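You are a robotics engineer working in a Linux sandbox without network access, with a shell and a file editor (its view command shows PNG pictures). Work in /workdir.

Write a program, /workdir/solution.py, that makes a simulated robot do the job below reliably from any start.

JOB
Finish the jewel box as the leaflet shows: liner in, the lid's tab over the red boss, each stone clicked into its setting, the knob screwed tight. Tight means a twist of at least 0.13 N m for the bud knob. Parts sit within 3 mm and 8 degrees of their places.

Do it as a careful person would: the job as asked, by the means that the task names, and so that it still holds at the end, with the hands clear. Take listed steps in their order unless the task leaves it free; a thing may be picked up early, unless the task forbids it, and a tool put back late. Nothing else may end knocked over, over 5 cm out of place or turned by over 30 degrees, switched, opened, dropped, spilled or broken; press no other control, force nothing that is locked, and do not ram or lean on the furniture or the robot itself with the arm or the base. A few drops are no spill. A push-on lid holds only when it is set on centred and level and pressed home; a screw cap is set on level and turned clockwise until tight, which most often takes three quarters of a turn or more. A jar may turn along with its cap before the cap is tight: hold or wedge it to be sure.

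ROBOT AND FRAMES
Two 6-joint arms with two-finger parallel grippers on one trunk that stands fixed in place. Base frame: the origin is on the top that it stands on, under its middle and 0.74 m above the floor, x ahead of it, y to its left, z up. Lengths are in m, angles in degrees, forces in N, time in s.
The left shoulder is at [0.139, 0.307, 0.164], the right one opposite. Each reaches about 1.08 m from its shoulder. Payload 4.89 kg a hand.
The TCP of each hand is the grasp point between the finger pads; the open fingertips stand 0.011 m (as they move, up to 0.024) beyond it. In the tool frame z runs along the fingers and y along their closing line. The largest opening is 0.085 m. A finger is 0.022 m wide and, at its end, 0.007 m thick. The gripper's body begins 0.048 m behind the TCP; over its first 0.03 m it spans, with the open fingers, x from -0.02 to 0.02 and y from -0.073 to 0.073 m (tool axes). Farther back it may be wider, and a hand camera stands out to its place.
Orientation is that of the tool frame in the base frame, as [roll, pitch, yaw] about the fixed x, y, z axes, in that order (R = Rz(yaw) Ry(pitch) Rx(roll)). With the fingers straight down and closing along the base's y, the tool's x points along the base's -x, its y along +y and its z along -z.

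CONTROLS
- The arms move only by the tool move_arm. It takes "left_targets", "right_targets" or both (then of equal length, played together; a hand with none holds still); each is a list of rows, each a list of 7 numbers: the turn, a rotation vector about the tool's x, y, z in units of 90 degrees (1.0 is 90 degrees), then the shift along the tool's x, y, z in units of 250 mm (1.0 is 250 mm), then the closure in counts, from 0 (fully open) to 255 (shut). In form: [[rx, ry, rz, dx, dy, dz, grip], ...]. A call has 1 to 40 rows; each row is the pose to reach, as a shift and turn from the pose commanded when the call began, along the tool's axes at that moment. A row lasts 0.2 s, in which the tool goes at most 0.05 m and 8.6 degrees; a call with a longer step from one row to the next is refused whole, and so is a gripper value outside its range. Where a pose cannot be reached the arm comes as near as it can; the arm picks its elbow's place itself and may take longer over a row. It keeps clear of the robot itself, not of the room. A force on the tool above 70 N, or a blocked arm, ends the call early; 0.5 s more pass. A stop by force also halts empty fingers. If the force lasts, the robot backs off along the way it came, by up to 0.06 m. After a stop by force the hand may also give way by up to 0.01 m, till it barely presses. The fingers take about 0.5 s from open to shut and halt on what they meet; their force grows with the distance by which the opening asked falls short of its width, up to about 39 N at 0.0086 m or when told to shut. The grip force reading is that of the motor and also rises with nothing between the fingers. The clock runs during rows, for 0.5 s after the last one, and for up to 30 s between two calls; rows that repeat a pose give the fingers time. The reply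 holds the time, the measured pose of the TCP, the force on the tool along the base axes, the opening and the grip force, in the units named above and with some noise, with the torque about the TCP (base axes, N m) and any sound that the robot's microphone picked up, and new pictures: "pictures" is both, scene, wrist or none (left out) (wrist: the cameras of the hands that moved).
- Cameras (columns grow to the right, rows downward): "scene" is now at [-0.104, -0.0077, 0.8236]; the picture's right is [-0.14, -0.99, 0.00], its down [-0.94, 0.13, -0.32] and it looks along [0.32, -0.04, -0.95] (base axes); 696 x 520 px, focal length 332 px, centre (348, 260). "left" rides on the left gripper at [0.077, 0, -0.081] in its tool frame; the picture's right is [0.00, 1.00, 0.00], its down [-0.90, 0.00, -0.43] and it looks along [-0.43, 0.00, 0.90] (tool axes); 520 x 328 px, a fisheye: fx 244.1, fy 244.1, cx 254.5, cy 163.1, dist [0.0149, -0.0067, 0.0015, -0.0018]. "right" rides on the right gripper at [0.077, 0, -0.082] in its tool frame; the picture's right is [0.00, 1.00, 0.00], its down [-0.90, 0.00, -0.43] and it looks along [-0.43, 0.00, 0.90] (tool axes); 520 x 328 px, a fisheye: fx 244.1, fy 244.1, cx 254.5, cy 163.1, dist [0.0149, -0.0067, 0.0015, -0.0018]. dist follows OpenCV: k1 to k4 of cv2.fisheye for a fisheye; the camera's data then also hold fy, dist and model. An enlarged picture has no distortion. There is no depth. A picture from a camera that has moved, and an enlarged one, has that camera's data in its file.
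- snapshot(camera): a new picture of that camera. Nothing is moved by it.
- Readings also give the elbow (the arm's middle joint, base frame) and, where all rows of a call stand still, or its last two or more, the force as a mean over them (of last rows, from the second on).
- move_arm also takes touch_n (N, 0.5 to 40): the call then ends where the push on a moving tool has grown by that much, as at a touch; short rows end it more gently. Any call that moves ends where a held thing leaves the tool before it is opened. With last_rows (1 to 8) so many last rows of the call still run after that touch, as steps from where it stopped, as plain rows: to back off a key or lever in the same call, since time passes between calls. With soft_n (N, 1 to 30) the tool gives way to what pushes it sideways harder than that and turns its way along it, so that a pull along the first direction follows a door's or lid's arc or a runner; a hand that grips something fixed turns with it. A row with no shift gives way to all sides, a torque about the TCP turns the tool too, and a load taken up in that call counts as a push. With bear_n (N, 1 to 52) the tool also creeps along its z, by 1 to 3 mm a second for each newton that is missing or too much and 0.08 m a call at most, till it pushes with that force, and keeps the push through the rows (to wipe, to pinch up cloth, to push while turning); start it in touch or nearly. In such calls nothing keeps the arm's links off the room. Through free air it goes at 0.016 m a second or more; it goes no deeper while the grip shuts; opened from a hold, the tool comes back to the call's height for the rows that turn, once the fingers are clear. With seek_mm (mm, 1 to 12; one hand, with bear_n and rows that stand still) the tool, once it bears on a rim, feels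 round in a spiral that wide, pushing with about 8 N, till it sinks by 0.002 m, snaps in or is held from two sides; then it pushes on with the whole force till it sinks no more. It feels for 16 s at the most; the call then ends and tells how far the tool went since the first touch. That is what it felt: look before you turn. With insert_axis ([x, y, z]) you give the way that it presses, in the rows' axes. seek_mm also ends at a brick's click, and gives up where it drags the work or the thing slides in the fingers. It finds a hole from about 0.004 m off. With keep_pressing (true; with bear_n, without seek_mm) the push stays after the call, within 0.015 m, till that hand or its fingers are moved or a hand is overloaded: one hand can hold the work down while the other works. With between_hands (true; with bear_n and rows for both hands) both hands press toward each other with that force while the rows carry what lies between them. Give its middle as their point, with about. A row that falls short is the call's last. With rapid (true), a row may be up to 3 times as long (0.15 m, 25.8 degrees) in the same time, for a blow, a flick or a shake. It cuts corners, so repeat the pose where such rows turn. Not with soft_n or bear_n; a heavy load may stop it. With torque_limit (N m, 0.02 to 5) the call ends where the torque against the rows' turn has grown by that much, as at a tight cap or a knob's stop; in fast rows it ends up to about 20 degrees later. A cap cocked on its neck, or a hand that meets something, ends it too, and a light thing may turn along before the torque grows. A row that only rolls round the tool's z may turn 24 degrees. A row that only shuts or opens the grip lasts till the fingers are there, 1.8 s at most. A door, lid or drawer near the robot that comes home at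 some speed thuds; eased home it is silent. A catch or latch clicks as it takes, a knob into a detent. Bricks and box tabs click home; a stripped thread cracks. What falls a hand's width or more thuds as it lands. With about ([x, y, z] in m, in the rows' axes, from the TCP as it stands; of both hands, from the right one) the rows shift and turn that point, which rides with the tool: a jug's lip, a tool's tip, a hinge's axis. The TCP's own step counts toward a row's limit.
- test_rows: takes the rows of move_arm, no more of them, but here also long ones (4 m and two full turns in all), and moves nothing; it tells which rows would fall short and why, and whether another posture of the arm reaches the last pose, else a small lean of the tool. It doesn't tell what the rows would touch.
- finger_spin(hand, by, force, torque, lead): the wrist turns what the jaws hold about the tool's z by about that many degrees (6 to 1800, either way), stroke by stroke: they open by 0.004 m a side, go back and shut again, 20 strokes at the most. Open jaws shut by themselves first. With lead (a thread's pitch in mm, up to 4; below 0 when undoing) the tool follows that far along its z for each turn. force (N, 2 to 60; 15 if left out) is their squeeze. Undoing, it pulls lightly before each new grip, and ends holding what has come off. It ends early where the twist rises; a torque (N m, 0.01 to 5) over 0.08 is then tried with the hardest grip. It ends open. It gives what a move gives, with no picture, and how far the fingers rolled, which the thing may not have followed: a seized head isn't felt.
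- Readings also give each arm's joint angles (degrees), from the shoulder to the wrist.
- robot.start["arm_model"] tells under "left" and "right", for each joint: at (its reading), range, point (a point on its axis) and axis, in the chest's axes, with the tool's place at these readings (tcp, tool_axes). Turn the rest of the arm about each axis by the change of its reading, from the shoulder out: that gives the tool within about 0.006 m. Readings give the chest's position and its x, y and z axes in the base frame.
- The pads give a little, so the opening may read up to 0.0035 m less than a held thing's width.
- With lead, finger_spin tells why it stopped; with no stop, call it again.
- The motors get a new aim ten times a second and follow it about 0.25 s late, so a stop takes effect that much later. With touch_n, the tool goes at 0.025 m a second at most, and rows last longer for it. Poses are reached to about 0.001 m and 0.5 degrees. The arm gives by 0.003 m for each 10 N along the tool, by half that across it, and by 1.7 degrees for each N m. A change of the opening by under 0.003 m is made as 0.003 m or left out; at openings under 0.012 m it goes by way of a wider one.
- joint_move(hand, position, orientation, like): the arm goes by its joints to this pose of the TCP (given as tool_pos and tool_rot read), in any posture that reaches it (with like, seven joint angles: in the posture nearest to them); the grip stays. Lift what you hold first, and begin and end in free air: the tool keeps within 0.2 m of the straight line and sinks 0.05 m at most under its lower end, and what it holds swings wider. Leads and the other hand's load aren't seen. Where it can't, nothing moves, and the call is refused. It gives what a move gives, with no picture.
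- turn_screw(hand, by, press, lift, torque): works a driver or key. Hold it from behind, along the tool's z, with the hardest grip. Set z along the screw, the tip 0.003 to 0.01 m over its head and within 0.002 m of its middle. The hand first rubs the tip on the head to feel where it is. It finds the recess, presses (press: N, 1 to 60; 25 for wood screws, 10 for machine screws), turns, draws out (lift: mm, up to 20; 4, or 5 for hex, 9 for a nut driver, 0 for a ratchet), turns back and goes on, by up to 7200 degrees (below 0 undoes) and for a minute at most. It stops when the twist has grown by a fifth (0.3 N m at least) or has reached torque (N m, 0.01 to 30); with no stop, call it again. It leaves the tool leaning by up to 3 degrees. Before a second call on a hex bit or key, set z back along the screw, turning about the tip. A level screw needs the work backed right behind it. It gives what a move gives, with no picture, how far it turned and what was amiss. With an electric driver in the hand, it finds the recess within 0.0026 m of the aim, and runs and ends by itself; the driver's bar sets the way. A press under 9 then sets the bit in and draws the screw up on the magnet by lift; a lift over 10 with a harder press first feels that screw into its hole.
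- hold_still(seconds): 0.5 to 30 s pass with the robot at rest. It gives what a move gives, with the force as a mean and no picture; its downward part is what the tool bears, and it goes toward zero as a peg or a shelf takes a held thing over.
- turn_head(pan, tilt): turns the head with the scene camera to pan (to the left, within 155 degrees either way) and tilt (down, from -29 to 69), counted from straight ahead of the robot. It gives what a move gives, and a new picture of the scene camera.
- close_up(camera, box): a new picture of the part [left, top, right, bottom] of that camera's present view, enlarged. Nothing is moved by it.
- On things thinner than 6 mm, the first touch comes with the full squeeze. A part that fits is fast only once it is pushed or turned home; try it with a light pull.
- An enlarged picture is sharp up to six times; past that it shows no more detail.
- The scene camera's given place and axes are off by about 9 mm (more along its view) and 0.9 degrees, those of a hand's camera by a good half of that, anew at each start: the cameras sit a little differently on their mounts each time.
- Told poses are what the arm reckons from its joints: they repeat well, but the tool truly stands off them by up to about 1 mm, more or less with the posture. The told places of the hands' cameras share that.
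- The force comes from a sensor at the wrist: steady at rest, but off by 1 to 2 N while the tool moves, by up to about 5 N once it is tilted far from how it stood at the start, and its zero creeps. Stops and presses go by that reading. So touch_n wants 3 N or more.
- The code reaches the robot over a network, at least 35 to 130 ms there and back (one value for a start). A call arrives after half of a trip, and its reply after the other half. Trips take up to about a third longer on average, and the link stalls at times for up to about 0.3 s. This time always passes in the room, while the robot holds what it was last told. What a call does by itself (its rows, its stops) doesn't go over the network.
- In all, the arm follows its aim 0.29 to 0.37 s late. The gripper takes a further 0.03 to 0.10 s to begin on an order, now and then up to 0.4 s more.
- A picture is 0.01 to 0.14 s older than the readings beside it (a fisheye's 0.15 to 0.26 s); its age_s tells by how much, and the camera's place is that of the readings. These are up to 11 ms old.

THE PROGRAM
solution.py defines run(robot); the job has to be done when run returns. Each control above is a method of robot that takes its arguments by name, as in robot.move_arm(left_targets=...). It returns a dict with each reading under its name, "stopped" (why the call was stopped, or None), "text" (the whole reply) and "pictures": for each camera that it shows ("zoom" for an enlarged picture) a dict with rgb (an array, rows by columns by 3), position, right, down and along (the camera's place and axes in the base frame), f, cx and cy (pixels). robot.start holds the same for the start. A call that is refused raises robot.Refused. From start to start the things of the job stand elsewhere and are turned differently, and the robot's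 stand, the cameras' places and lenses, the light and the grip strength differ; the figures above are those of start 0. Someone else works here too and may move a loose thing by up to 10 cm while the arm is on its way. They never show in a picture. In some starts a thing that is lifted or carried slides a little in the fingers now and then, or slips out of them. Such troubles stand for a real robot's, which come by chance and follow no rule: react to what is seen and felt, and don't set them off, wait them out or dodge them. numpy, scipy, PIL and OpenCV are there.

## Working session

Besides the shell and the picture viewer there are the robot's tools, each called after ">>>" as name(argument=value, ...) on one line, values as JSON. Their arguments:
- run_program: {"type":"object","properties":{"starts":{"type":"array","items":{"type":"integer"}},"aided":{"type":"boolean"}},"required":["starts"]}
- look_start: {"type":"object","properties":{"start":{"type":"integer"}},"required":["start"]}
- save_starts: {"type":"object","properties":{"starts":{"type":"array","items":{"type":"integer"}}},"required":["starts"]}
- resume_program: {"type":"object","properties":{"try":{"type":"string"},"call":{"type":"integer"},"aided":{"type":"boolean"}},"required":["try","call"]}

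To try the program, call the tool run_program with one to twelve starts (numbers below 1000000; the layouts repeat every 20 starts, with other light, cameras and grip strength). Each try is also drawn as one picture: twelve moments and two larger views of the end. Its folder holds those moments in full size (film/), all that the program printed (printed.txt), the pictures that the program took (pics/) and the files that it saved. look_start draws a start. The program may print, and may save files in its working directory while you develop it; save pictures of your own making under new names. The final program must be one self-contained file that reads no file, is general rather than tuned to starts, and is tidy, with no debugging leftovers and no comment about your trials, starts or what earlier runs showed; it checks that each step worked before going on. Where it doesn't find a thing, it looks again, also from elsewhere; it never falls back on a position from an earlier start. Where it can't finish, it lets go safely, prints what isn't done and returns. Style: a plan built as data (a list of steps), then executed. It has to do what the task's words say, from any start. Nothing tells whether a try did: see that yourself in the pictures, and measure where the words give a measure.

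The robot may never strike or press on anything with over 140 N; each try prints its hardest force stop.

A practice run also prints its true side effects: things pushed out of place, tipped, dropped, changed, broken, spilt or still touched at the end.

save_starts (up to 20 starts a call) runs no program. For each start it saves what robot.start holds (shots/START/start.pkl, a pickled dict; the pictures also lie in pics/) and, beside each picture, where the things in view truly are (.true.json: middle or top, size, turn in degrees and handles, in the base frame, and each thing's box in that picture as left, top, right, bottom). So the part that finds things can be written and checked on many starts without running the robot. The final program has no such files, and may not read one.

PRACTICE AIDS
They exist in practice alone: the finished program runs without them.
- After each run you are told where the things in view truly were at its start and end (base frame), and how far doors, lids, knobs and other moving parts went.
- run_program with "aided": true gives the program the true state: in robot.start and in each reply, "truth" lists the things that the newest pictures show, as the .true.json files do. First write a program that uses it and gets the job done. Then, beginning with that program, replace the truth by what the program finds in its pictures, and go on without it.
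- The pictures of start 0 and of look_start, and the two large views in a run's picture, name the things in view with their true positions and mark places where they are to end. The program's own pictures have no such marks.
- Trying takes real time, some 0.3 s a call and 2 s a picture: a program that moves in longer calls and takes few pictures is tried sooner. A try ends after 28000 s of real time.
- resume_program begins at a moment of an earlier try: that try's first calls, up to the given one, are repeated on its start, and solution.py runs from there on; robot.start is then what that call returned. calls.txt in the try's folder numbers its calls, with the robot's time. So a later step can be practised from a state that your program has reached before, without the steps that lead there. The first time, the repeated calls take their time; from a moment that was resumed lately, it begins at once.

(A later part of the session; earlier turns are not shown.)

>>> run_program(starts=[56,57,58,59,60,61,62,63,64,65,66,67])

```text
start 56: the program ran to its end; ended at 621 s after 424 calls; force stops 0; side effects: none; picture: runs/045_start56/film.png
truly, at the start (base frame, m): velvet liner middle [0.218, -0.197, 0.013], turned 91.0 degrees; jewel box lid middle [0.039, -0.221, 0.02], turned 107.0 degrees; lotus collar middle [0.014, 0.12, 0.004], turned 83.0 degrees; square turquoise stone middle [0.075, 0.106, 0.007], turned 46.0 degrees; square turquoise stone middle [0.096, 0.06, 0.007], turned 88.0 degrees; square turquoise stone middle [0.134, 0.081, 0.007], turned 91.0 degrees; square turquoise stone middle [0.091, 0.201, 0.007], turned 147.0 degrees; round coral stone middle [0.169, 0.148, 0.008], turned 91.0 degrees; round coral stone middle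 [0.13, 0.133, 0.008], turned 97.0 degrees; round lapis stone middle [0.237, 0.188, 0.008], turned 123.0 degrees; round lapis stone middle [0.153, 0.329, 0.008], turned 100.0 degrees; bud knob middle [-0.007, 0.258, 0.014], turned 89.0 degrees; jewel box middle [0.131, -0.05, 0.02], turned 90.0 degrees
truly, at the end (base frame, m): jewel box lid middle [0.138, -0.05, 0.054], turned 90.0 degrees; lotus collar middle [0.131, -0.05, 0.061], turned 88.0 degrees; square turquoise stone middle [0.176, -0.005, 0.052], turned 89.0 degrees; square turquoise stone middle [0.175, -0.095, 0.052], turned 180.0 degrees; square turquoise stone middle [0.085, -0.095, 0.052], turned 180.0 degrees; square turquoise stone middle [0.086, -0.005, 0.052], turned 180.0 degrees; round coral stone middle [0.085, -0.05, 0.052], turned 90.0 degrees; round coral stone middle [0.175, -0.05, 0.052], turned 97.0 degrees; round lapis stone middle [0.13, -0.095, 0.052], turned 123.0 degrees; round lapis stone middle [0.131, -0.005, 0.052], turned 144.0 degrees; bud knob middle [0.13, -0.05, 0.079], turned 63.0 degrees

start 57: the program ran to its end; ended at 646 s after 428 calls; force stops 0; side effects: none; picture: runs/045_start57/film.png
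truly, at the start (base frame, m): velvet liner middle [0.202, -0.242, 0.013], turned 113.0 degrees; jewel box lid middle [0.026, -0.158, 0.02], turned 90.0 degrees; lotus collar middle [0.14, 0.109, 0.004], turned 87.0 degrees; square turquoise stone middle [0.242, 0.169, 0.007], turned 36.0 degrees; square turquoise stone middle [0.261, 0.076, 0.007], turned 70.0 degrees; square turquoise stone middle [0.189, 0.106, 0.007], turned 93.0 degrees; square turquoise stone middle [0.165, 0.205, 0.007], turned 156.0 degrees; round coral stone middle [0.091, 0.279, 0.008], turned 99.0 degrees; round coral stone middle [0.04, 0.228, 0.008], turned 152.0 degrees; round lapis stone middle [0.241, 0.291, 0.008], turned 87.0 degrees; round lapis stone middle [0.222, 0.228, 0.008], turned 129.0 degrees; bud knob middle [-0.041, 0.222, 0.014], turned 118.0 degrees; jewel box middle [0.131, 0.0, 0.02], turned 90.0 degrees
truly, at the end (base frame, m): jewel box lid middle [0.138, 0.0, 0.054], turned 89.0 degrees; lotus collar middle [0.131, 0.0, 0.061], turned 151.0 degrees; square turquoise stone middle [0.175, -0.045, 0.052], turned -1.0 degrees; square turquoise stone middle [0.086, 0.046, 0.052], turned 89.0 degrees; square turquoise stone middle [0.085, -0.044, 0.052], turned 179.0 degrees; square turquoise stone middle [0.176, 0.045, 0.052], turned -91.0 degrees; round coral stone middle [0.085, 0.001, 0.052], turned 158.0 degrees; round coral stone middle [0.175, 0.0, 0.052], turned 151.0 degrees; round lapis stone middle [0.13, -0.045, 0.052], turned 86.0 degrees; round lapis stone middle [0.131, 0.045, 0.052], turned 129.0 degrees; bud knob middle [0.13, 0.0, 0.079], turned 109.0 degrees

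start 58: the program ran to its end; ended at 627 s after 444 calls; force stops 0; side effects: none; picture: runs/045_start58/film.png
truly, at the start (base frame, m): velvet liner middle [0.217, -0.182, 0.013], turned 88.0 degrees; jewel box lid middle [0.005, -0.187, 0.02], turned 128.0 degrees; lotus collar middle [0.086, 0.299, 0.004], turned 83.0 degrees; square turquoise stone middle [0.077, 0.165, 0.007], turned 102.0 degrees; square turquoise stone middle [0.25, 0.18, 0.007], turned 124.0 degrees; square turquoise stone middle [0.168, 0.193, 0.007], turned 88.0 degrees; square turquoise stone middle [0.272, 0.281, 0.007], turned 108.0 degrees; round coral stone middle [0.244, 0.237, 0.008], turned 56.0 degrees; round coral stone middle [0.01, 0.202, 0.008], turned 85.0 degrees; round lapis stone middle [0.294, 0.327, 0.008], turned 61.0 degrees; round lapis stone middle [0.197, 0.363, 0.008], turned 93.0 degrees; bud knob middle [-0.066, 0.232, 0.014], turned 111.0 degrees; jewel box middle [0.131, 0.05, 0.02], turned 90.0 degrees
truly, at the end (base frame, m): jewel box lid middle [0.138, 0.05, 0.054], turned 89.0 degrees; lotus collar middle [0.131, 0.051, 0.061], turned 179.0 degrees; square turquoise stone middle [0.085, 0.006, 0.052], turned 179.0 degrees; square turquoise stone middle [0.175, 0.005, 0.052], turned 89.0 degrees; square turquoise stone middle [0.176, 0.095, 0.052], turned 179.0 degrees; square turquoise stone middle [0.086, 0.096, 0.052], turned 89.0 degrees; round coral stone middle [0.175, 0.05, 0.052], turned 56.0 degrees; round coral stone middle [0.085, 0.051, 0.052], turned 84.0 degrees; round lapis stone middle [0.13, 0.005, 0.052], turned 60.0 degrees; round lapis stone middle [0.131, 0.095, 0.052], turned 92.0 degrees; bud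 knob middle [0.13, 0.05, 0.079], turned 101.0 degrees
To fit the lid: the fingers did not get the lid.

start 59: the program ran to its end; ended at 587 s after 398 calls; force stops 0; side effects: none; picture: runs/045_start59/film.png
truly, at the start (base frame, m): velvet liner middle [0.213, -0.218, 0.013], turned 75.0 degrees; jewel box lid middle [0.019, -0.21, 0.02], turned 84.0 degrees; lotus collar middle [0.054, 0.15, 0.004], turned 129.0 degrees; square turquoise stone middle [0.133, 0.069, 0.007], turned 44.0 degrees; square turquoise stone middle [0.237, -0.006, 0.007], turned 101.0 degrees; square turquoise stone middle [0.214, 0.089, 0.007], turned 123.0 degrees; square turquoise stone middle [0.034, 0.201, 0.007], turned 141.0 degrees; round coral stone middle [0.295, 0.126, 0.008], turned 77.0 degrees; round coral stone middle [0.148, 0.144, 0.008], turned 135.0 degrees; round lapis stone middle [0.227, 0.253, 0.008], turned 80.0 degrees; round lapis stone middle [0.268, 0.191, 0.008], turned 120.0 degrees; bud knob middle [0.034, 0.266, 0.014], turned 90.0 degrees
truly, at the end (base frame, m): jewel box lid middle [0.137, -0.05, 0.054], turned 89.0 degrees; lotus collar middle [0.13, -0.05, 0.061], turned 150.0 degrees; square turquoise stone middle [0.175, -0.006, 0.052], turned -2.0 degrees; square turquoise stone middle [0.083, -0.094, 0.052], turned 89.0 degrees; square turquoise stone middle [0.173, -0.096, 0.052], turned 88.0 degrees; square turquoise stone middle [0.085, -0.004, 0.052], turned 179.0 degrees; round coral stone middle [0.084, -0.049, 0.052], turned 75.0 degrees; round coral stone middle [0.174, -0.051, 0.052], turned 134.0 degrees; round lapis stone middle [0.13, -0.005, 0.052], turned 77.0 degrees; round lapis stone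 middle [0.128, -0.095, 0.052], turned 119.0 degrees; bud knob middle [0.129, -0.05, 0.079], turned 154.0 degrees

start 60: the program ran to its end; ended at 657 s after 468 calls; force stops 0; side effects: none; picture: runs/045_start60/film.png
truly, at the start (base frame, m): velvet liner middle [0.193, -0.253, 0.013], turned 77.0 degrees; jewel box lid middle [-0.024, -0.264, 0.02], turned 89.0 degrees; lotus collar middle [-0.019, 0.149, 0.004], turned 120.0 degrees; square turquoise stone middle [0.098, 0.097, 0.007], turned 81.0 degrees; square turquoise stone middle [0.265, 0.013, 0.007], turned 99.0 degrees; square turquoise stone middle [0.216, 0.113, 0.007], turned 128.0 degrees; square turquoise stone middle [0.095, 0.307, 0.007], turned 133.0 degrees; round coral stone middle [0.073, 0.163, 0.008], turned 78.0 degrees; round coral stone middle [0.249, 0.238, 0.008], turned 118.0 degrees; round lapis stone middle [0.156, 0.179, 0.008], turned 52.0 degrees; round lapis stone middle [0.16, 0.343, 0.008], turned 120.0 degrees; bud knob middle [0.066, 0.21, 0.014], turned 73.0 degrees; jewel box middle [0.131, -0.05, 0.02], turned 90.0 degrees
truly, at the end (base frame, m): jewel box lid middle [0.139, -0.05, 0.054], turned 89.0 degrees; lotus collar middle [0.131, -0.05, 0.061], turned 92.0 degrees; square turquoise stone middle [0.176, -0.005, 0.052], turned 90.0 degrees; square turquoise stone middle [0.085, -0.094, 0.052], turned 89.0 degrees; square turquoise stone middle [0.086, -0.004, 0.052], turned 90.0 degrees; square turquoise stone middle [0.175, -0.095, 0.052], turned -180.0 degrees; round coral stone middle [0.176, -0.05, 0.052], turned 137.0 degrees; round coral stone middle [0.086, -0.049, 0.052], turned 117.0 degrees; round lapis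 stone middle [0.13, -0.095, 0.052], turned 51.0 degrees; round lapis stone middle [0.131, -0.005, 0.052], turned 149.0 degrees; bud knob middle [0.131, -0.05, 0.079], turned 62.0 degrees
To fit the lid: the lid slid in the fingers.

start 61: the program ran to its end; ended at 674 s after 450 calls; force stops 0; side effects: none; picture: runs/045_start61/film.png
truly, at the start (base frame, m): velvet liner middle [0.218, -0.179, 0.013], turned 53.0 degrees; jewel box lid middle [0.027, -0.201, 0.02], turned 87.0 degrees; lotus collar middle [-0.041, 0.094, 0.004], turned 71.0 degrees; square turquoise stone middle [0.127, 0.121, 0.007], turned 55.0 degrees; square turquoise stone middle [0.246, 0.058, 0.007], turned 141.0 degrees; square turquoise stone middle [0.271, 0.146, 0.007], turned 91.0 degrees; square turquoise stone middle [0.248, 0.357, 0.007], turned 120.0 degrees; round coral stone middle [0.282, 0.101, 0.008], turned 45.0 degrees; round coral stone middle [0.118, 0.196, 0.008], turned 133.0 degrees; round lapis stone middle [0.18, 0.181, 0.008], turned 96.0 degrees; round lapis stone middle [0.163, 0.375, 0.008], turned 116.0 degrees; bud knob middle [0.081, 0.251, 0.014], turned 89.0 degrees; jewel box middle [0.131, 0.0, 0.02], turned 90.0 degrees
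truly, at the end (base frame, m): jewel box lid middle [0.138, 0.001, 0.054], turned 90.0 degrees; lotus collar middle [0.131, 0.001, 0.061], turned -29.0 degrees; square turquoise stone middle [0.085, -0.044, 0.052], turned 90.0 degrees; square turquoise stone middle [0.086, 0.046, 0.052], turned -90.0 degrees; square turquoise stone middle [0.175, -0.044, 0.052], turned 180.0 degrees; square turquoise stone middle [0.176, 0.046, 0.052], turned -90.0 degrees; round coral stone middle [0.085, 0.001, 0.052], turned 45.0 degrees; round coral stone middle [0.175, 0.001, 0.052], turned 133.0 degrees; round lapis stone middle [0.13, -0.044, 0.052], turned 99.0 degrees; round lapis stone middle [0.131, 0.046, 0.052], turned 146.0 degrees; bud knob middle [0.13, 0.001, 0.079], turned -159.0 degrees
To fit the liner: the fingers met something beside the liner.

start 62: the program ran to its end; ended at 805 s after 541 calls; force stops 0; side effects: none; picture: runs/045_start62/film.png
truly, at the start (base frame, m): velvet liner middle [0.194, -0.228, 0.013], turned 89.0 degrees; jewel box lid middle [0.0, -0.184, 0.02], turned 101.0 degrees; lotus collar middle [0.016, 0.179, 0.004], turned 93.0 degrees; square turquoise stone middle [0.235, 0.052, 0.007], turned 101.0 degrees; square turquoise stone middle [0.124, 0.14, 0.007], turned 132.0 degrees; square turquoise stone middle [0.15, 0.205, 0.007], turned 106.0 degrees; square turquoise stone middle [0.097, 0.223, 0.007], turned 156.0 degrees; round coral stone middle [0.2, 0.239, 0.008], turned 41.0 degrees; round lapis stone middle [0.226, 0.168, 0.008], turned 81.0 degrees; round lapis stone middle [0.258, 0.261, 0.008], turned 70.0 degrees; bud knob middle [0.008, 0.257, 0.014], turned 53.0 degrees
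truly, at the end (base frame, m): jewel box lid middle [0.139, -0.001, 0.054], turned 90.0 degrees; lotus collar middle [0.131, 0.0, 0.061], turned 120.0 degrees; square turquoise stone middle [0.086, -0.045, 0.052], turned 89.0 degrees; square turquoise stone middle [0.086, 0.045, 0.052], turned 180.0 degrees; square turquoise stone middle [0.176, 0.044, 0.052], turned 89.0 degrees; square turquoise stone middle [0.176, -0.046, 0.052], turned -91.0 degrees; round coral stone middle [0.086, 0.0, 0.052], turned 41.0 degrees; round coral stone middle [0.176, -0.001, 0.052], turned -159.0 degrees; round lapis stone middle [0.131, -0.045, 0.052], turned -142.0 degrees; round lapis stone middle [0.131, 0.045, 0.052], turned -76.0 degrees; bud knob middle [0.131, 0.0, 0.079], turned 104.0 degrees
To fit the turquoise stone: the turquoise stone slid in the fingers.
To fit the lapis stone: the fingers did not get the lapis stone.

start 63: the program ran to its end; ended at 706 s after 444 calls; force stops 0; side effects: none; picture: runs/045_start63/film.png
truly, at the start (base frame, m): velvet liner middle [0.211, -0.216, 0.013], turned 62.0 degrees; jewel box lid middle [0.022, -0.242, 0.02], turned 104.0 degrees; lotus collar middle [0.073, 0.056, 0.004], turned 69.0 degrees; square turquoise stone middle [0.232, 0.129, 0.007], turned 96.0 degrees; square turquoise stone middle [0.238, 0.052, 0.007], turned 72.0 degrees; square turquoise stone middle [0.028, 0.199, 0.007], turned 87.0 degrees; round coral stone middle [0.286, 0.127, 0.008], turned 48.0 degrees; round coral stone middle [0.17, 0.173, 0.008], turned 114.0 degrees; round lapis stone middle [0.221, 0.225, 0.008], turned 107.0 degrees; round lapis stone middle [0.105, 0.26, 0.008], turned 117.0 degrees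; bud knob middle [0.001, 0.258, 0.014], turned 88.0 degrees
truly, at the end (base frame, m): jewel box lid middle [0.139, -0.05, 0.054], turned 90.0 degrees; lotus collar middle [0.132, -0.05, 0.061], turned 1.0 degrees; square turquoise stone middle [0.086, -0.005, 0.052], turned 90.0 degrees; square turquoise stone middle [0.176, -0.095, 0.052], turned 90.0 degrees; square turquoise stone middle [0.176, -0.005, 0.052], turned -179.0 degrees; square turquoise stone middle [0.086, -0.095, 0.052], turned -90.0 degrees; round coral stone middle [0.176, -0.05, 0.052], turned 47.0 degrees; round coral stone middle [0.086, -0.05, 0.052], turned 113.0 degrees; round lapis stone middle [0.131, -0.095, 0.052], turned 107.0 degrees; round lapis stone middle [0.131, -0.005, 0.052], turned 162.0 degrees; bud knob middle [0.131, -0.05, 0.079], turned -131.0 degrees
To fit the turquoise stone: the turquoise stone slid in the fingers.

start 64: the program ran to its end; ended at 640 s after 442 calls; force stops 0; side effects: none; picture: runs/045_start64/film.png
truly, at the start (base frame, m): velvet liner middle [0.222, -0.217, 0.013], turned 109.0 degrees; jewel box lid middle [0.014, -0.27, 0.02], turned 111.0 degrees; lotus collar middle [0.138, 0.057, 0.004], turned 85.0 degrees; square turquoise stone middle [0.215, 0.062, 0.007], turned 97.0 degrees; square turquoise stone middle [0.26, 0.083, 0.007], turned 102.0 degrees; square turquoise stone middle [0.085, 0.18, 0.007], turned 102.0 degrees; square turquoise stone middle [0.168, 0.301, 0.007], turned 127.0 degrees; round coral stone middle [0.209, 0.121, 0.008], turned 70.0 degrees; round coral stone middle [0.111, 0.139, 0.008], turned 162.0 degrees; round lapis stone middle [0.28, 0.172, 0.008], turned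 78.0 degrees; round lapis stone middle [0.145, 0.239, 0.008], turned 82.0 degrees; bud knob middle [-0.023, 0.128, 0.014], turned 124.0 degrees
truly, at the end (base frame, m): velvet liner middle [0.131, -0.05, 0.017], turned 90.0 degrees; jewel box lid middle [0.138, -0.05, 0.054], turned 90.0 degrees; lotus collar middle [0.13, -0.05, 0.061], turned 149.0 degrees; square turquoise stone middle [0.085, -0.095, 0.052], turned 179.0 degrees; square turquoise stone middle [0.175, -0.095, 0.052], turned 89.0 degrees; square turquoise stone middle [0.175, -0.005, 0.052], turned 179.0 degrees; square turquoise stone middle [0.085, -0.005, 0.052], turned 179.0 degrees; round coral stone middle [0.085, -0.05, 0.052], turned 70.0 degrees; round coral stone middle [0.175, -0.05, 0.052], turned 162.0 degrees; round lapis stone middle [0.13, -0.095, 0.052], turned 77.0 degrees; round lapis stone middle [0.13, -0.005, 0.052], turned 95.0 degrees; bud knob middle [0.13, -0.05, 0.079], turned 58.0 degrees
To fit the lid: the lid slid in the fingers.

start 65: the program ran to its end; ended at 617 s after 417 calls; force stops 0; side effects: none; picture: runs/045_start65/film.png
truly, at the start (base frame, m): velvet liner middle [0.233, -0.239, 0.013], turned 93.0 degrees; jewel box lid middle [0.051, -0.163, 0.02], turned 100.0 degrees; lotus collar middle [0.094, 0.16, 0.004], turned 106.0 degrees; square turquoise stone middle [0.284, 0.154, 0.007], turned 95.0 degrees; square turquoise stone middle [0.218, 0.13, 0.007], turned 121.0 degrees; square turquoise stone middle [0.25, 0.19, 0.007], turned 92.0 degrees; square turquoise stone middle [0.072, 0.239, 0.007], turned 118.0 degrees; round coral stone middle [0.14, 0.214, 0.008], turned 94.0 degrees; round coral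 stone middle [0.259, 0.302, 0.008], turned 128.0 degrees; round lapis stone middle [0.218, 0.292, 0.008], turned 70.0 degrees; round lapis stone middle [0.171, 0.283, 0.008], turned 119.0 degrees; bud knob middle [0.038, 0.294, 0.014], turned 83.0 degrees; jewel box middle [0.131, 0.0, 0.02], turned 90.0 degrees
truly, at the end (base frame, m): jewel box lid middle [0.138, 0.0, 0.054], turned 90.0 degrees; lotus collar middle [0.131, 0.0, 0.061], turned 94.0 degrees; square turquoise stone middle [0.175, -0.045, 0.052], turned -1.0 degrees; square turquoise stone middle [0.175, 0.045, 0.052], turned 89.0 degrees; square turquoise stone middle [0.085, 0.045, 0.052], turned -91.0 degrees; square turquoise stone middle [0.085, -0.045, 0.052], turned 90.0 degrees; round coral stone middle [0.175, 0.0, 0.052], turned 94.0 degrees; round coral stone middle [0.085, 0.0, 0.052], turned 129.0 degrees; round lapis stone middle [0.13, -0.045, 0.052], turned 70.0 degrees; round lapis stone middle [0.13, 0.045, 0.052], turned 119.0 degrees; bud knob middle [0.13, 0.0, 0.079], turned 179.0 degrees

start 66: the program ran to its end; ended at 773 s after 560 calls; force stops 0; side effects: none; picture: runs/045_start66/film.png
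truly, at the start (base frame, m): velvet liner middle [0.198, -0.247, 0.013], turned 99.0 degrees; jewel box lid middle [0.032, -0.268, 0.02], turned 88.0 degrees; lotus collar middle [0.078, 0.083, 0.004], turned 115.0 degrees; square turquoise stone middle [0.285, 0.06, 0.007], turned 65.0 degrees; square turquoise stone middle [0.24, 0.054, 0.007], turned 97.0 degrees; square turquoise stone middle [0.014, 0.147, 0.007], turned 136.0 degrees; square turquoise stone middle [0.257, 0.188, 0.007], turned 121.0 degrees; round coral stone middle [0.085, 0.177, 0.008], turned 70.0 degrees; round coral stone middle [0.152, 0.201, 0.008], turned 111.0 degrees; round lapis stone middle [0.248, 0.28, 0.008], turned 128.0 degrees; bud knob middle [0.09, 0.223, 0.014], turned 74.0 degrees
truly, at the end (base frame, m): jewel box lid middle [0.139, -0.05, 0.054], turned 90.0 degrees; lotus collar middle [0.131, -0.049, 0.061], turned 122.0 degrees; square turquoise stone middle [0.086, -0.094, 0.052], turned 180.0 degrees; square turquoise stone middle [0.086, -0.004, 0.052], turned -90.0 degrees; square turquoise stone middle [0.176, -0.095, 0.052], turned 0.0 degrees; square turquoise stone middle [0.176, -0.005, 0.052], turned 0.0 degrees; round coral stone middle [0.176, -0.05, 0.052], turned 14.0 degrees; round coral stone middle [0.086, -0.049, 0.052], turned 107.0 degrees; round lapis stone middle [0.131, -0.005, 0.052], turned 173.0 degrees; round lapis stone middle [0.131, -0.095, 0.052], turned 130.0 degrees; bud knob middle [0.131, -0.05, 0.079], turned 61.0 degrees
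To fit the lid: the lid slid in the fingers.
To fit the turquoise stone: the turquoise stone slid in the fingers.
To fit the turquoise stone: the turquoise stone slid in the fingers.

start 67: the program ran to its end; ended at 668 s after 459 calls; force stops 0; side effects: none; picture: runs/045_start67/film.png
truly, at the start (base frame, m): velvet liner middle [0.218, -0.243, 0.013], turned 94.0 degrees; jewel box lid middle [0.024, -0.238, 0.02], turned 105.0 degrees; lotus collar middle [0.083, 0.251, 0.004], turned 109.0 degrees; square turquoise stone middle [0.283, 0.093, 0.007], turned 54.0 degrees; square turquoise stone middle [0.244, 0.061, 0.007], turned 82.0 degrees; square turquoise stone middle [0.062, 0.104, 0.007], turned 80.0 degrees; square turquoise stone middle [0.012, 0.22, 0.007], turned 158.0 degrees; round coral stone middle [0.255, 0.232, 0.008], turned 63.0 degrees; round coral stone middle [0.218, 0.238, 0.008], turned 86.0 degrees; round lapis stone middle [0.157, 0.15, 0.008], turned 89.0 degrees; bud knob middle [-0.012, 0.301, 0.014], turned 66.0 degrees
truly, at the end (base frame, m): jewel box lid middle [0.138, 0.0, 0.054], turned 90.0 degrees; lotus collar middle [0.13, 0.0, 0.061], turned 180.0 degrees; square turquoise stone middle [0.174, -0.045, 0.052], turned 179.0 degrees; square turquoise stone middle [0.084, -0.044, 0.052], turned 90.0 degrees; square turquoise stone middle [0.175, 0.045, 0.052], turned 180.0 degrees; square turquoise stone middle [0.085, 0.046, 0.052], turned -180.0 degrees; round coral stone middle [0.085, 0.001, 0.052], turned 63.0 degrees; round coral stone middle [0.175, 0.0, 0.052], turned 86.0 degrees; round lapis stone middle [0.13, 0.045, 0.052], turned 89.0 degrees; round lapis stone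 middle [0.129, -0.045, 0.052], turned 83.0 degrees; bud knob middle [0.13, 0.0, 0.079], turned 164.0 degrees
To fit the liner: the fingers did not get the liner.
To fit the liner: the liner slid in the fingers.
```

```bash
cd /workdir; ls runs/045_start56 runs/045_start56/film | tr '\n' ' '; echo; tail -22 runs/045_start56/calls.txt | cut -c1-260
```

```text
runs/045_start56: calls.txt film film.png pics printed.txt solution.py  runs/045_start56/film: 00_0s.png 01_26s.png 02_49s.png 03_75s.png 04_100s.png 05_130s.png 06_166s.png 07_209s.png 08_261s.png 09_342s.png 10_423s.png 11_621s.png 
403 591.7 s close_up
404 591.8 s test_rows
405 593.7 s move_arm
406 596.3 s move_arm
407 597.6 s move_arm
408 598.9 s move_arm
409 600.3 s move_arm
410 601.6 s move_arm
411 602.9 s move_arm
412 604.2 s move_arm
413 605.2 s move_arm
414 606.5 s move_arm
415 607.6 s move_arm
416 608.6 s joint_move
417 608.6 s test_rows
418 610.4 s move_arm
419 611.5 s move_arm
420 611.6 s close_up
421 612.6 s move_arm
422 615.8 s joint_move
423 618.3 s joint_move
424 621.0 s joint_move
```

```bash
cd /workdir && cmp solution.py tmp/clean_044.py && echo same && wc -l solution.py && ls runs | grep '^045' && for d in runs/045_start*; do echo "== $d"; cat $d/printed.txt; ls $d/pics | tr '\n' ' ' | cut -c1-900; echo; done
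```

```text
same
1298 solution.py
045_start56
045_start57
045_start58
045_start59
045_start60
045_start61
045_start62
045_start63
045_start64
045_start65
045_start66
045_start67
== runs/045_start56
000_left.json 000_left.png 000_right.json 000_right.png 000_scene.json 000_scene.png 009_zoom.json 009_zoom.png 010_zoom.json 010_zoom.png 017_zoom.json 017_zoom.png 022_zoom.json 022_zoom.png 027_zoom.json 027_zoom.png 031_zoom.json 031_zoom.png 036_zoom.json 036_zoom.png 041_zoom.json 041_zoom.png 045_zoom.json 045_zoom.png 053_zoom.json 053_zoom.png 057_zoom.json 057_zoom.png 073_zoom.json 073_zoom.png 077_zoom.json 077_zoom.png 084_zoom.json 084_zoom.png 089_zoom.json 089_zoom.png 103_zoom.json 103_zoom.png 116_zoom.json 116_zoom.png 120_zoom.json 120_zoom.png 125_zoom.json 125_zoom.png 129_zoom.json 129_zoom.png 134_zoom.json 134_zoom.png 140_zoom.json 140_zoom.png 145_zoom.json 145_zoom.png 158_zoom.json 158_zoom.png 163_zoom.json 163_zoom.png 169_zoom.json 169_zoom.png 174_zoom.json 174_zoom.png 187_zoom.json 187_zoom.png 191_zoom.json 191_zoom.png 198_zoom.json 198_zoom.png 202_z

== runs/045_start57
000_left.json 000_left.png 000_right.json 000_right.png 000_scene.json 000_scene.png 009_zoom.json 009_zoom.png 010_zoom.json 010_zoom.png 017_zoom.json 017_zoom.png 022_zoom.json 022_zoom.png 027_zoom.json 027_zoom.png 031_zoom.json 031_zoom.png 036_zoom.json 036_zoom.png 041_zoom.json 041_zoom.png 046_zoom.json 046_zoom.png 053_zoom.json 053_zoom.png 058_zoom.json 058_zoom.png 073_zoom.json 073_zoom.png 077_zoom.json 077_zoom.png 084_zoom.json 084_zoom.png 096_zoom.json 096_zoom.png 104_zoom.json 104_zoom.png 108_zoom.json 108_zoom.png 122_zoom.json 122_zoom.png 134_zoom.json 134_zoom.png 139_zoom.json 139_zoom.png 143_zoom.json 143_zoom.png 148_zoom.json 148_zoom.png 152_zoom.json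 152_zoom.png 159_zoom.json 159_zoom.png 164_zoom.json 164_zoom.png 177_zoom.json 177_zoom.png 181_zoom.json 181_zoom.png 188_zoom.json 188_zoom.png 192_zoom.json 192_zoom.png 205_zoom.json 205_zoom.png 209_z

== runs/045_start58
To fit the lid: the fingers did not get the lid.
000_left.json 000_left.png 000_right.json 000_right.png 000_scene.json 000_scene.png 009_zoom.json 009_zoom.png 010_zoom.json 010_zoom.png 017_zoom.json 017_zoom.png 022_zoom.json 022_zoom.png 026_zoom.json 026_zoom.png 031_zoom.json 031_zoom.png 036_zoom.json 036_zoom.png 040_zoom.json 040_zoom.png 045_zoom.json 045_zoom.png 052_zoom.json 052_zoom.png 057_zoom.json 057_zoom.png 071_zoom.json 071_zoom.png 076_zoom.json 076_zoom.png 089_zoom.json 089_zoom.png 090_zoom.json 090_zoom.png 099_zoom.json 099_zoom.png 103_zoom.json 103_zoom.png 108_zoom.json 108_zoom.png 115_zoom.json 115_zoom.png 120_zoom.json 120_zoom.png 133_zoom.json 133_zoom.png 145_zoom.json 145_zoom.png 150_zoom.json 150_zoom.png 154_zoom.json 154_zoom.png 158_zoom.json 158_zoom.png 163_zoom.json 163_zoom.png 170_zoom.json 170_zoom.png 174_zoom.json 174_zoom.png 187_zoom.json 187_zoom.png 192_zoom.json 192_zoom.png 198_z

== runs/045_start59
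000_left.json 000_left.png 000_right.json 000_right.png 000_scene.json 000_scene.png 009_zoom.json 009_zoom.png 010_zoom.json 010_zoom.png 017_zoom.json 017_zoom.png 022_zoom.json 022_zoom.png 027_zoom.json 027_zoom.png 031_zoom.json 031_zoom.png 036_zoom.json 036_zoom.png 041_zoom.json 041_zoom.png 045_zoom.json 045_zoom.png 053_zoom.json 053_zoom.png 057_zoom.json 057_zoom.png 073_zoom.json 073_zoom.png 077_zoom.json 077_zoom.png 084_zoom.json 084_zoom.png 089_zoom.json 089_zoom.png 104_zoom.json 104_zoom.png 109_zoom.json 109_zoom.png 116_zoom.json 116_zoom.png 120_zoom.json 120_zoom.png 134_zoom.json 134_zoom.png 139_zoom.json 139_zoom.png 143_zoom.json 143_zoom.png 150_zoom.json 150_zoom.png 154_zoom.json 154_zoom.png 168_zoom.json 168_zoom.png 180_zoom.json 180_zoom.png 184_zoom.json 184_zoom.png 188_zoom.json 188_zoom.png 193_zoom.json 193_zoom.png 197_zoom.json 197_zoom.png 204_z

== runs/045_start60
To fit the lid: the lid slid in the fingers.
000_left.json 000_left.png 000_right.json 000_right.png 000_scene.json 000_scene.png 009_zoom.json 009_zoom.png 010_zoom.json 010_zoom.png 017_zoom.json 017_zoom.png 022_zoom.json 022_zoom.png 027_zoom.json 027_zoom.png 031_zoom.json 031_zoom.png 036_zoom.json 036_zoom.png 041_zoom.json 041_zoom.png 045_zoom.json 045_zoom.png 053_zoom.json 053_zoom.png 057_zoom.json 057_zoom.png 073_zoom.json 073_zoom.png 077_zoom.json 077_zoom.png 084_zoom.json 084_zoom.png 089_zoom.json 089_zoom.png 101_zoom.json 101_zoom.png 105_zoom.json 105_zoom.png 110_zoom.json 110_zoom.png 117_zoom.json 117_zoom.png 122_zoom.json 122_zoom.png 136_zoom.json 136_zoom.png 140_zoom.json 140_zoom.png 147_zoom.json 147_zoom.png 151_zoom.json 151_zoom.png 165_zoom.json 165_zoom.png 177_zoom.json 177_zoom.png 181_zoom.json 181_zoom.png 185_zoom.json 185_zoom.png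 190_zoom.json 190_zoom.png 194_zoom.json 194_zoom.png 201_z

== runs/045_start61
To fit the liner: the fingers met something beside the liner.
000_left.json 000_left.png 000_right.json 000_right.png 000_scene.json 000_scene.png 009_zoom.json 009_zoom.png 010_zoom.json 010_zoom.png 018_zoom.json 018_zoom.png 022_zoom.json 022_zoom.png 027_zoom.json 027_zoom.png 032_zoom.json 032_zoom.png 037_zoom.json 037_zoom.png 041_zoom.json 041_zoom.png 046_zoom.json 046_zoom.png 057_zoom.json 057_zoom.png 058_zoom.json 058_zoom.png 067_zoom.json 067_zoom.png 071_zoom.json 071_zoom.png 076_zoom.json 076_zoom.png 083_zoom.json 083_zoom.png 088_zoom.json 088_zoom.png 102_zoom.json 102_zoom.png 107_zoom.json 107_zoom.png 114_zoom.json 114_zoom.png 119_zoom.json 119_zoom.png 133_zoom.json 133_zoom.png 145_zoom.json 145_zoom.png 149_zoom.json 149_zoom.png 154_zoom.json 154_zoom.png 158_zoom.json 158_zoom.png 164_zoom.json 164_zoom.png 170_zoom.json 170_zoom.png 175_zoom.json 175_zoom.png 188_zoom.json 188_zoom.png 192_zoom.json 192_zoom.png 199_z

== runs/045_start62
To fit the turquoise stone: the turquoise stone slid in the fingers.
To fit the lapis stone: the fingers did not get the lapis stone.
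000_left.json 000_left.png 000_right.json 000_right.png 000_scene.json 000_scene.png 009_zoom.json 009_zoom.png 010_zoom.json 010_zoom.png 018_zoom.json 018_zoom.png 023_zoom.json 023_zoom.png 027_zoom.json 027_zoom.png 032_zoom.json 032_zoom.png 037_zoom.json 037_zoom.png 041_zoom.json 041_zoom.png 046_zoom.json 046_zoom.png 053_zoom.json 053_zoom.png 058_zoom.json 058_zoom.png 073_zoom.json 073_zoom.png 077_zoom.json 077_zoom.png 085_zoom.json 085_zoom.png 090_zoom.json 090_zoom.png 105_zoom.json 105_zoom.png 118_zoom.json 118_zoom.png 122_zoom.json 122_zoom.png 127_zoom.json 127_zoom.png 131_zoom.json 131_zoom.png 137_zoom.json 137_zoom.png 144_zoom.json 144_zoom.png 149_zoom.json 149_zoom.png 160_zoom.json 160_zoom.png 165_zoom.json 165_zoom.png 169_zoom.json 169_zoom.png 174_zoom.json 174_zoom.png 178_zoom.json 178_zoom.png 185_zoom.json 185_zoom.png 190_zoom.json 190_zoom.png 203_z

== runs/045_start63
To fit the turquoise stone: the turquoise stone slid in the fingers.
000_left.json 000_left.png 000_right.json 000_right.png 000_scene.json 000_scene.png 009_zoom.json 009_zoom.png 010_zoom.json 010_zoom.png 017_zoom.json 017_zoom.png 022_zoom.json 022_zoom.png 027_zoom.json 027_zoom.png 032_zoom.json 032_zoom.png 037_zoom.json 037_zoom.png 041_zoom.json 041_zoom.png 046_zoom.json 046_zoom.png 053_zoom.json 053_zoom.png 058_zoom.json 058_zoom.png 073_zoom.json 073_zoom.png 077_zoom.json 077_zoom.png 085_zoom.json 085_zoom.png 090_zoom.json 090_zoom.png 104_zoom.json 104_zoom.png 117_zoom.json 117_zoom.png 121_zoom.json 121_zoom.png 126_zoom.json 126_zoom.png 130_zoom.json 130_zoom.png 135_zoom.json 135_zoom.png 142_zoom.json 142_zoom.png 146_zoom.json 146_zoom.png 160_zoom.json 160_zoom.png 164_zoom.json 164_zoom.png 171_zoom.json 171_zoom.png 175_zoom.json 175_zoom.png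 188_zoom.json 188_zoom.png 193_zoom.json 193_zoom.png 199_zoom.json 199_zoom.png 203_z

== runs/045_start64
To fit the lid: the lid slid in the fingers.
000_left.json 000_left.png 000_right.json 000_right.png 000_scene.json 000_scene.png 009_zoom.json 009_zoom.png 010_zoom.json 010_zoom.png 018_zoom.json 018_zoom.png 022_zoom.json 022_zoom.png 027_zoom.json 027_zoom.png 032_zoom.json 032_zoom.png 037_zoom.json 037_zoom.png 041_zoom.json 041_zoom.png 046_zoom.json 046_zoom.png 053_zoom.json 053_zoom.png 058_zoom.json 058_zoom.png 072_zoom.json 072_zoom.png 077_zoom.json 077_zoom.png 084_zoom.json 084_zoom.png 089_zoom.json 089_zoom.png 101_zoom.json 101_zoom.png 105_zoom.json 105_zoom.png 110_zoom.json 110_zoom.png 117_zoom.json 117_zoom.png 122_zoom.json 122_zoom.png 136_zoom.json 136_zoom.png 149_zoom.json 149_zoom.png 153_zoom.json 153_zoom.png 158_zoom.json 158_zoom.png 162_zoom.json 162_zoom.png 167_zoom.json 167_zoom.png 173_zoom.json 173_zoom.png 178_zoom.json 178_zoom.png 191_zoom.json 191_zoom.png 195_zoom.json 195_zoom.png 202_z

== runs/045_start65
000_left.json 000_left.png 000_right.json 000_right.png 000_scene.json 000_scene.png 009_zoom.json 009_zoom.png 010_zoom.json 010_zoom.png 017_zoom.json 017_zoom.png 022_zoom.json 022_zoom.png 027_zoom.json 027_zoom.png 031_zoom.json 031_zoom.png 036_zoom.json 036_zoom.png 041_zoom.json 041_zoom.png 045_zoom.json 045_zoom.png 053_zoom.json 053_zoom.png 057_zoom.json 057_zoom.png 072_zoom.json 072_zoom.png 076_zoom.json 076_zoom.png 084_zoom.json 084_zoom.png 088_zoom.json 088_zoom.png 103_zoom.json 103_zoom.png 107_zoom.json 107_zoom.png 114_zoom.json 114_zoom.png 119_zoom.json 119_zoom.png 133_zoom.json 133_zoom.png 137_zoom.json 137_zoom.png 144_zoom.json 144_zoom.png 149_zoom.json 149_zoom.png 162_zoom.json 162_zoom.png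 174_zoom.json 174_zoom.png 178_zoom.json 178_zoom.png 183_zoom.json 183_zoom.png 187_zoom.json 187_zoom.png 193_zoom.json 193_zoom.png 200_zoom.json 200_zoom.png 205_z

== runs/045_start66
To fit the lid: the lid slid in the fingers.
To fit the turquoise stone: the turquoise stone slid in the fingers.
To fit the turquoise stone: the turquoise stone slid in the fingers.
000_left.json 000_left.png 000_right.json 000_right.png 000_scene.json 000_scene.png 009_zoom.json 009_zoom.png 010_zoom.json 010_zoom.png 018_zoom.json 018_zoom.png 023_zoom.json 023_zoom.png 027_zoom.json 027_zoom.png 032_zoom.json 032_zoom.png 037_zoom.json 037_zoom.png 041_zoom.json 041_zoom.png 046_zoom.json 046_zoom.png 053_zoom.json 053_zoom.png 058_zoom.json 058_zoom.png 073_zoom.json 073_zoom.png 077_zoom.json 077_zoom.png 085_zoom.json 085_zoom.png 090_zoom.json 090_zoom.png 102_zoom.json 102_zoom.png 106_zoom.json 106_zoom.png 111_zoom.json 111_zoom.png 118_zoom.json 118_zoom.png 123_zoom.json 123_zoom.png 136_zoom.json 136_zoom.png 149_zoom.json 149_zoom.png 153_zoom.json 153_zoom.png 158_zoom.json 158_zoom.png 162_zoom.json 162_zoom.png 168_zoom.json 168_zoom.png 174_zoom.json 174_zoom.png 180_zoom.json 180_zoom.png 191_zoom.json 191_zoom.png 195_zoom.json 195_zoom.png 199_z

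== runs/045_start67
To fit the liner: the fingers did not get the liner.
To fit the liner: the liner slid in the fingers.
000_left.json 000_left.png 000_right.json 000_right.png 000_scene.json 000_scene.png 009_zoom.json 009_zoom.png 010_zoom.json 010_zoom.png 017_zoom.json 017_zoom.png 022_zoom.json 022_zoom.png 027_zoom.json 027_zoom.png 031_zoom.json 031_zoom.png 036_zoom.json 036_zoom.png 041_zoom.json 041_zoom.png 045_zoom.json 045_zoom.png 058_zoom.json 058_zoom.png 059_zoom.json 059_zoom.png 068_zoom.json 068_zoom.png 072_zoom.json 072_zoom.png 077_zoom.json 077_zoom.png 084_zoom.json 084_zoom.png 089_zoom.json 089_zoom.png 101_zoom.json 101_zoom.png 105_zoom.json 105_zoom.png 110_zoom.json 110_zoom.png 117_zoom.json 117_zoom.png 121_zoom.json 121_zoom.png 135_zoom.json 135_zoom.png 139_zoom.json 139_zoom.png 146_zoom.json 146_zoom.png 150_zoom.json 150_zoom.png 164_zoom.json 164_zoom.png 176_zoom.json 176_zoom.png 180_zoom.json 180_zoom.png 185_zoom.json 185_zoom.png 189_zoom.json 189_zoom.png 193_z
```

```bash
cd /workdir && ls runs/045_start56 && head -80 runs/045_start56/calls.txt | cut -c1-200; grep -n "def \|PLAN" solution.py
```

```text
calls.txt
film
film.png
pics
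printed.txt
solution.py
1 1.6 s joint_move
2 4.1 s joint_move
3 6.7 s joint_move
4 8.2 s joint_move
5 10.1 s joint_move
6 12.6 s joint_move
7 12.6 s close_up
8 12.7 s close_up
9 15.2 s joint_move
10 17.7 s joint_move
11 17.8 s test_rows
12 21.3 s move_arm
13 22.4 s move_arm
14 22.5 s close_up
15 22.6 s test_rows
16 25.7 s move_arm
17 26.8 s move_arm
18 26.9 s close_up
19 27.0 s test_rows
20 30.2 s move_arm
21 31.3 s move_arm
22 31.4 s close_up
23 31.4 s test_rows
24 34.6 s move_arm
25 35.7 s move_arm
26 35.8 s close_up
27 38.2 s test_rows
28 39.9 s move_arm
29 41.0 s move_arm
30 41.1 s close_up
31 41.2 s test_rows
32 42.4 s move_arm
33 43.5 s move_arm
34 43.6 s close_up
35 43.7 s test_rows
36 46.8 s move_arm
37 48.0 s move_arm
38 48.0 s close_up
39 48.2 s test_rows
40 49.1 s move_arm
41 52.9 s move_arm
42 54.2 s move_arm
43 55.3 s move_arm
44 55.4 s close_up
45 55.5 s test_rows
46 58.0 s move_arm
47 59.2 s move_arm
48 59.2 s close_up
49 59.4 s test_rows
50 60.3 s move_arm
51 64.8 s move_arm
52 66.6 s move_arm
53 67.5 s move_arm
54 68.8 s move_arm
55 70.0 s move_arm
56 70.9 s joint_move
57 71.0 s test_rows
58 74.1 s move_arm
59 75.2 s move_arm
60 75.3 s close_up
61 75.5 s test_rows
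62 77.4 s move_arm
63 78.5 s move_arm
64 78.6 s close_up
65 78.9 s test_rows
66 79.8 s move_arm
67 83.5 s move_arm
68 84.9 s move_arm
69 86.0 s move_arm
70 86.0 s close_up
71 86.2 s test_rows
72 88.9 s move_arm
73 90.0 s move_arm
74 90.1 s close_up
75 90.2 s test_rows
76 91.1 s move_arm
77 94.6 s move_arm
78 96.4 s move_arm
79 97.3 s move_arm
80 98.7 s move_arm
3:PLAN, at the end, lists the leaflet's steps. The cameras are calibrated on the marks of the table, and things are found
26:def turn_z(degrees):
30:def wrap(degrees, period=360.0):
39:    def __init__(self, camera, picture, fix=np.zeros(6)):
48:    def rgb(self):
52:    def tint(self):
60:    def wood(self):
64:    def pixel(self, points):
68:    def level(self, pixels, z=0.0):
74:    def shows(self, pixels, border=2):
78:def sample(image, pixels):
83:def summit(before, top, after):
88:def table_marks(view, grid):
98:def match_marks(views, middle, reach, half, step=0.0007):
120:def calibrate(views, middle):
125:    def fixed(values):
129:    def gaps(values, matches):
151:def ring(degrees):
155:def solid(profile, corner=None):
177:    def half(self):
181:    def large(self):
185:    def top(self):
189:    def sag(self):
194:    def upright(self):
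198:    def tipped(self):
208:    def rests(self):
238:    def yaw(self):
242:    def on_table(self):
245:    def point(self, local):
248:    def local(self, points):
251:    def turned(self, degrees):
254:    def righted(self):
259:    def seen_from(self, frame):
262:    def carried_by(self, frame):
265:    def gap(self, points):
275:def apart(one, other):
279:def clearest(things):
292:def outline(view, thing, count=120):
307:def find_edges(view, colour, pixels, normals, reach):
328:def fit(view, thing, spread=ON_TABLE, reach=0.005):
330:    def moved(change):
343:        def misses(x):
355:def colour_mask(tint, colour):
365:def patch(view, thing, xs, ys, zs):
371:def shows_tab(view, lid):
378:def shows_boss(view, box):
383:def shows_ridge(view, liner):
388:def facing(view, thing, shows_mark):
394:def with_notch_ahead(view, collar):
404:def guesses(view, kind, z):
422:def on_wood(view, thing):
427:def filled(view, thing, colour):
433:def spot(view, kind, z=0.0):
447:def settle(views, part):
449:    def follow(thing, favour=0.0):
473:def tool_axes(poses):
478:def raised(poses, by):
485:def tip_reach(opening):
490:def solve_arm(hand, poses):
492:    def dot(one, other):
515:def unwound(hand, poses):
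524:def folded(hand, swing):
530:def hand_balls(opening, load=None):
546:def ball_centres(poses, balls):
550:def room_among(things, poses, balls):
557:def room(hand, poses, balls):
571:def room_to_descend(hand, things, poses, balls, height):
577:def trace(corners, stride=0.04):
586:def routes(start, goal):
588:    def at_least(level, pose):
609:    def __init__(self, robot, hand):
619:    def read(self, name):
623:    def tool(self):
628:    def pose(self):
633:    def held(self):
636:    def rows(self, poses):
647:    def send(self, poses, **options):
657:    def feel_load(self):
667:    def stay(self, rows=2, **options):
670:    def move(self, *corners):
677:    def lower(self, *corners, touch=4):
681:    def press(self, force):
691:    def ease_off(self, force):
697:    def grip(self, opening):
701:    def take(self, thing):
708:    def spin(self, by):
714:    def wring(self, twist, push):
732:    def let_go(self, play=0.01):
737:    def rise(self):
742:    def travel(self, goal, things, opening=None, then=None):
751:        def clear(corners):
765:    def jump(self, pose):
775:    def park(self):
782:    def unpark(self):
786:    def picture(self, box):
790:    def look(self, box=NEAR):
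795:    def calibrate(self, other_views):
822:    def __str__(self):
825:    def target(self, host):
828:    def landing(self, host):
837:def grasp_pose(part, turn, lean, shift):
845:def proper_slant(kind):
850:def grasp_poses(part):
866:def precedence(thing):
872:def poses_to_put(load, targets):
882:    def __init__(self, robot, plan):
894:    def things(self, apart_from=None):
898:    def rests(self, kind):
903:    def use(self, arm, scene_views=()):
913:    def go_above(self, poses, costs, height, opening=None, things=None, wanted=0.015):
933:    def note(self, views, doubted=()):
950:    def survey(self):
963:    def search(self, found):
975:    def move_host(self, seen):
978:    def look_over_host(self, turns=QUARTERS, ahead=-0.033):
984:    def measure_host(self):
1000:    def find_host(self):
1011:    def lying_about(self, kind):
1014:    def choose(self, kind, attempt):
1022:    def correct(self, part, seen):
1026:    def measure_part(self, part, view):
1040:    def inspect(self, part):
1055:    def pick(self, part):
1083:    def set_down(self):
1104:    def fetch(self, part):
1112:    def clear_host(self, step):
1127:    def check_load(self, view, lenience):
1140:    def go_over_seat(self, step):
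1146:    def put_in(self, step, lenience):
1162:    def press_home(self, step, height):
1181:    def screw_down(self, height):
1191:    def reach_around_middle(self):
1200:    def shift_host(self, shift):
1213:    def tighten(self, step):
1224:    def free_hand(self):
1231:    def recover(self, step):
1239:    def attempt(self, step, number):
1262:    def do(self, step):
1273:PLAN = [
1285:def run(robot):
1286:    bench = Bench(robot, PLAN)
1290:        for step in PLAN:
```

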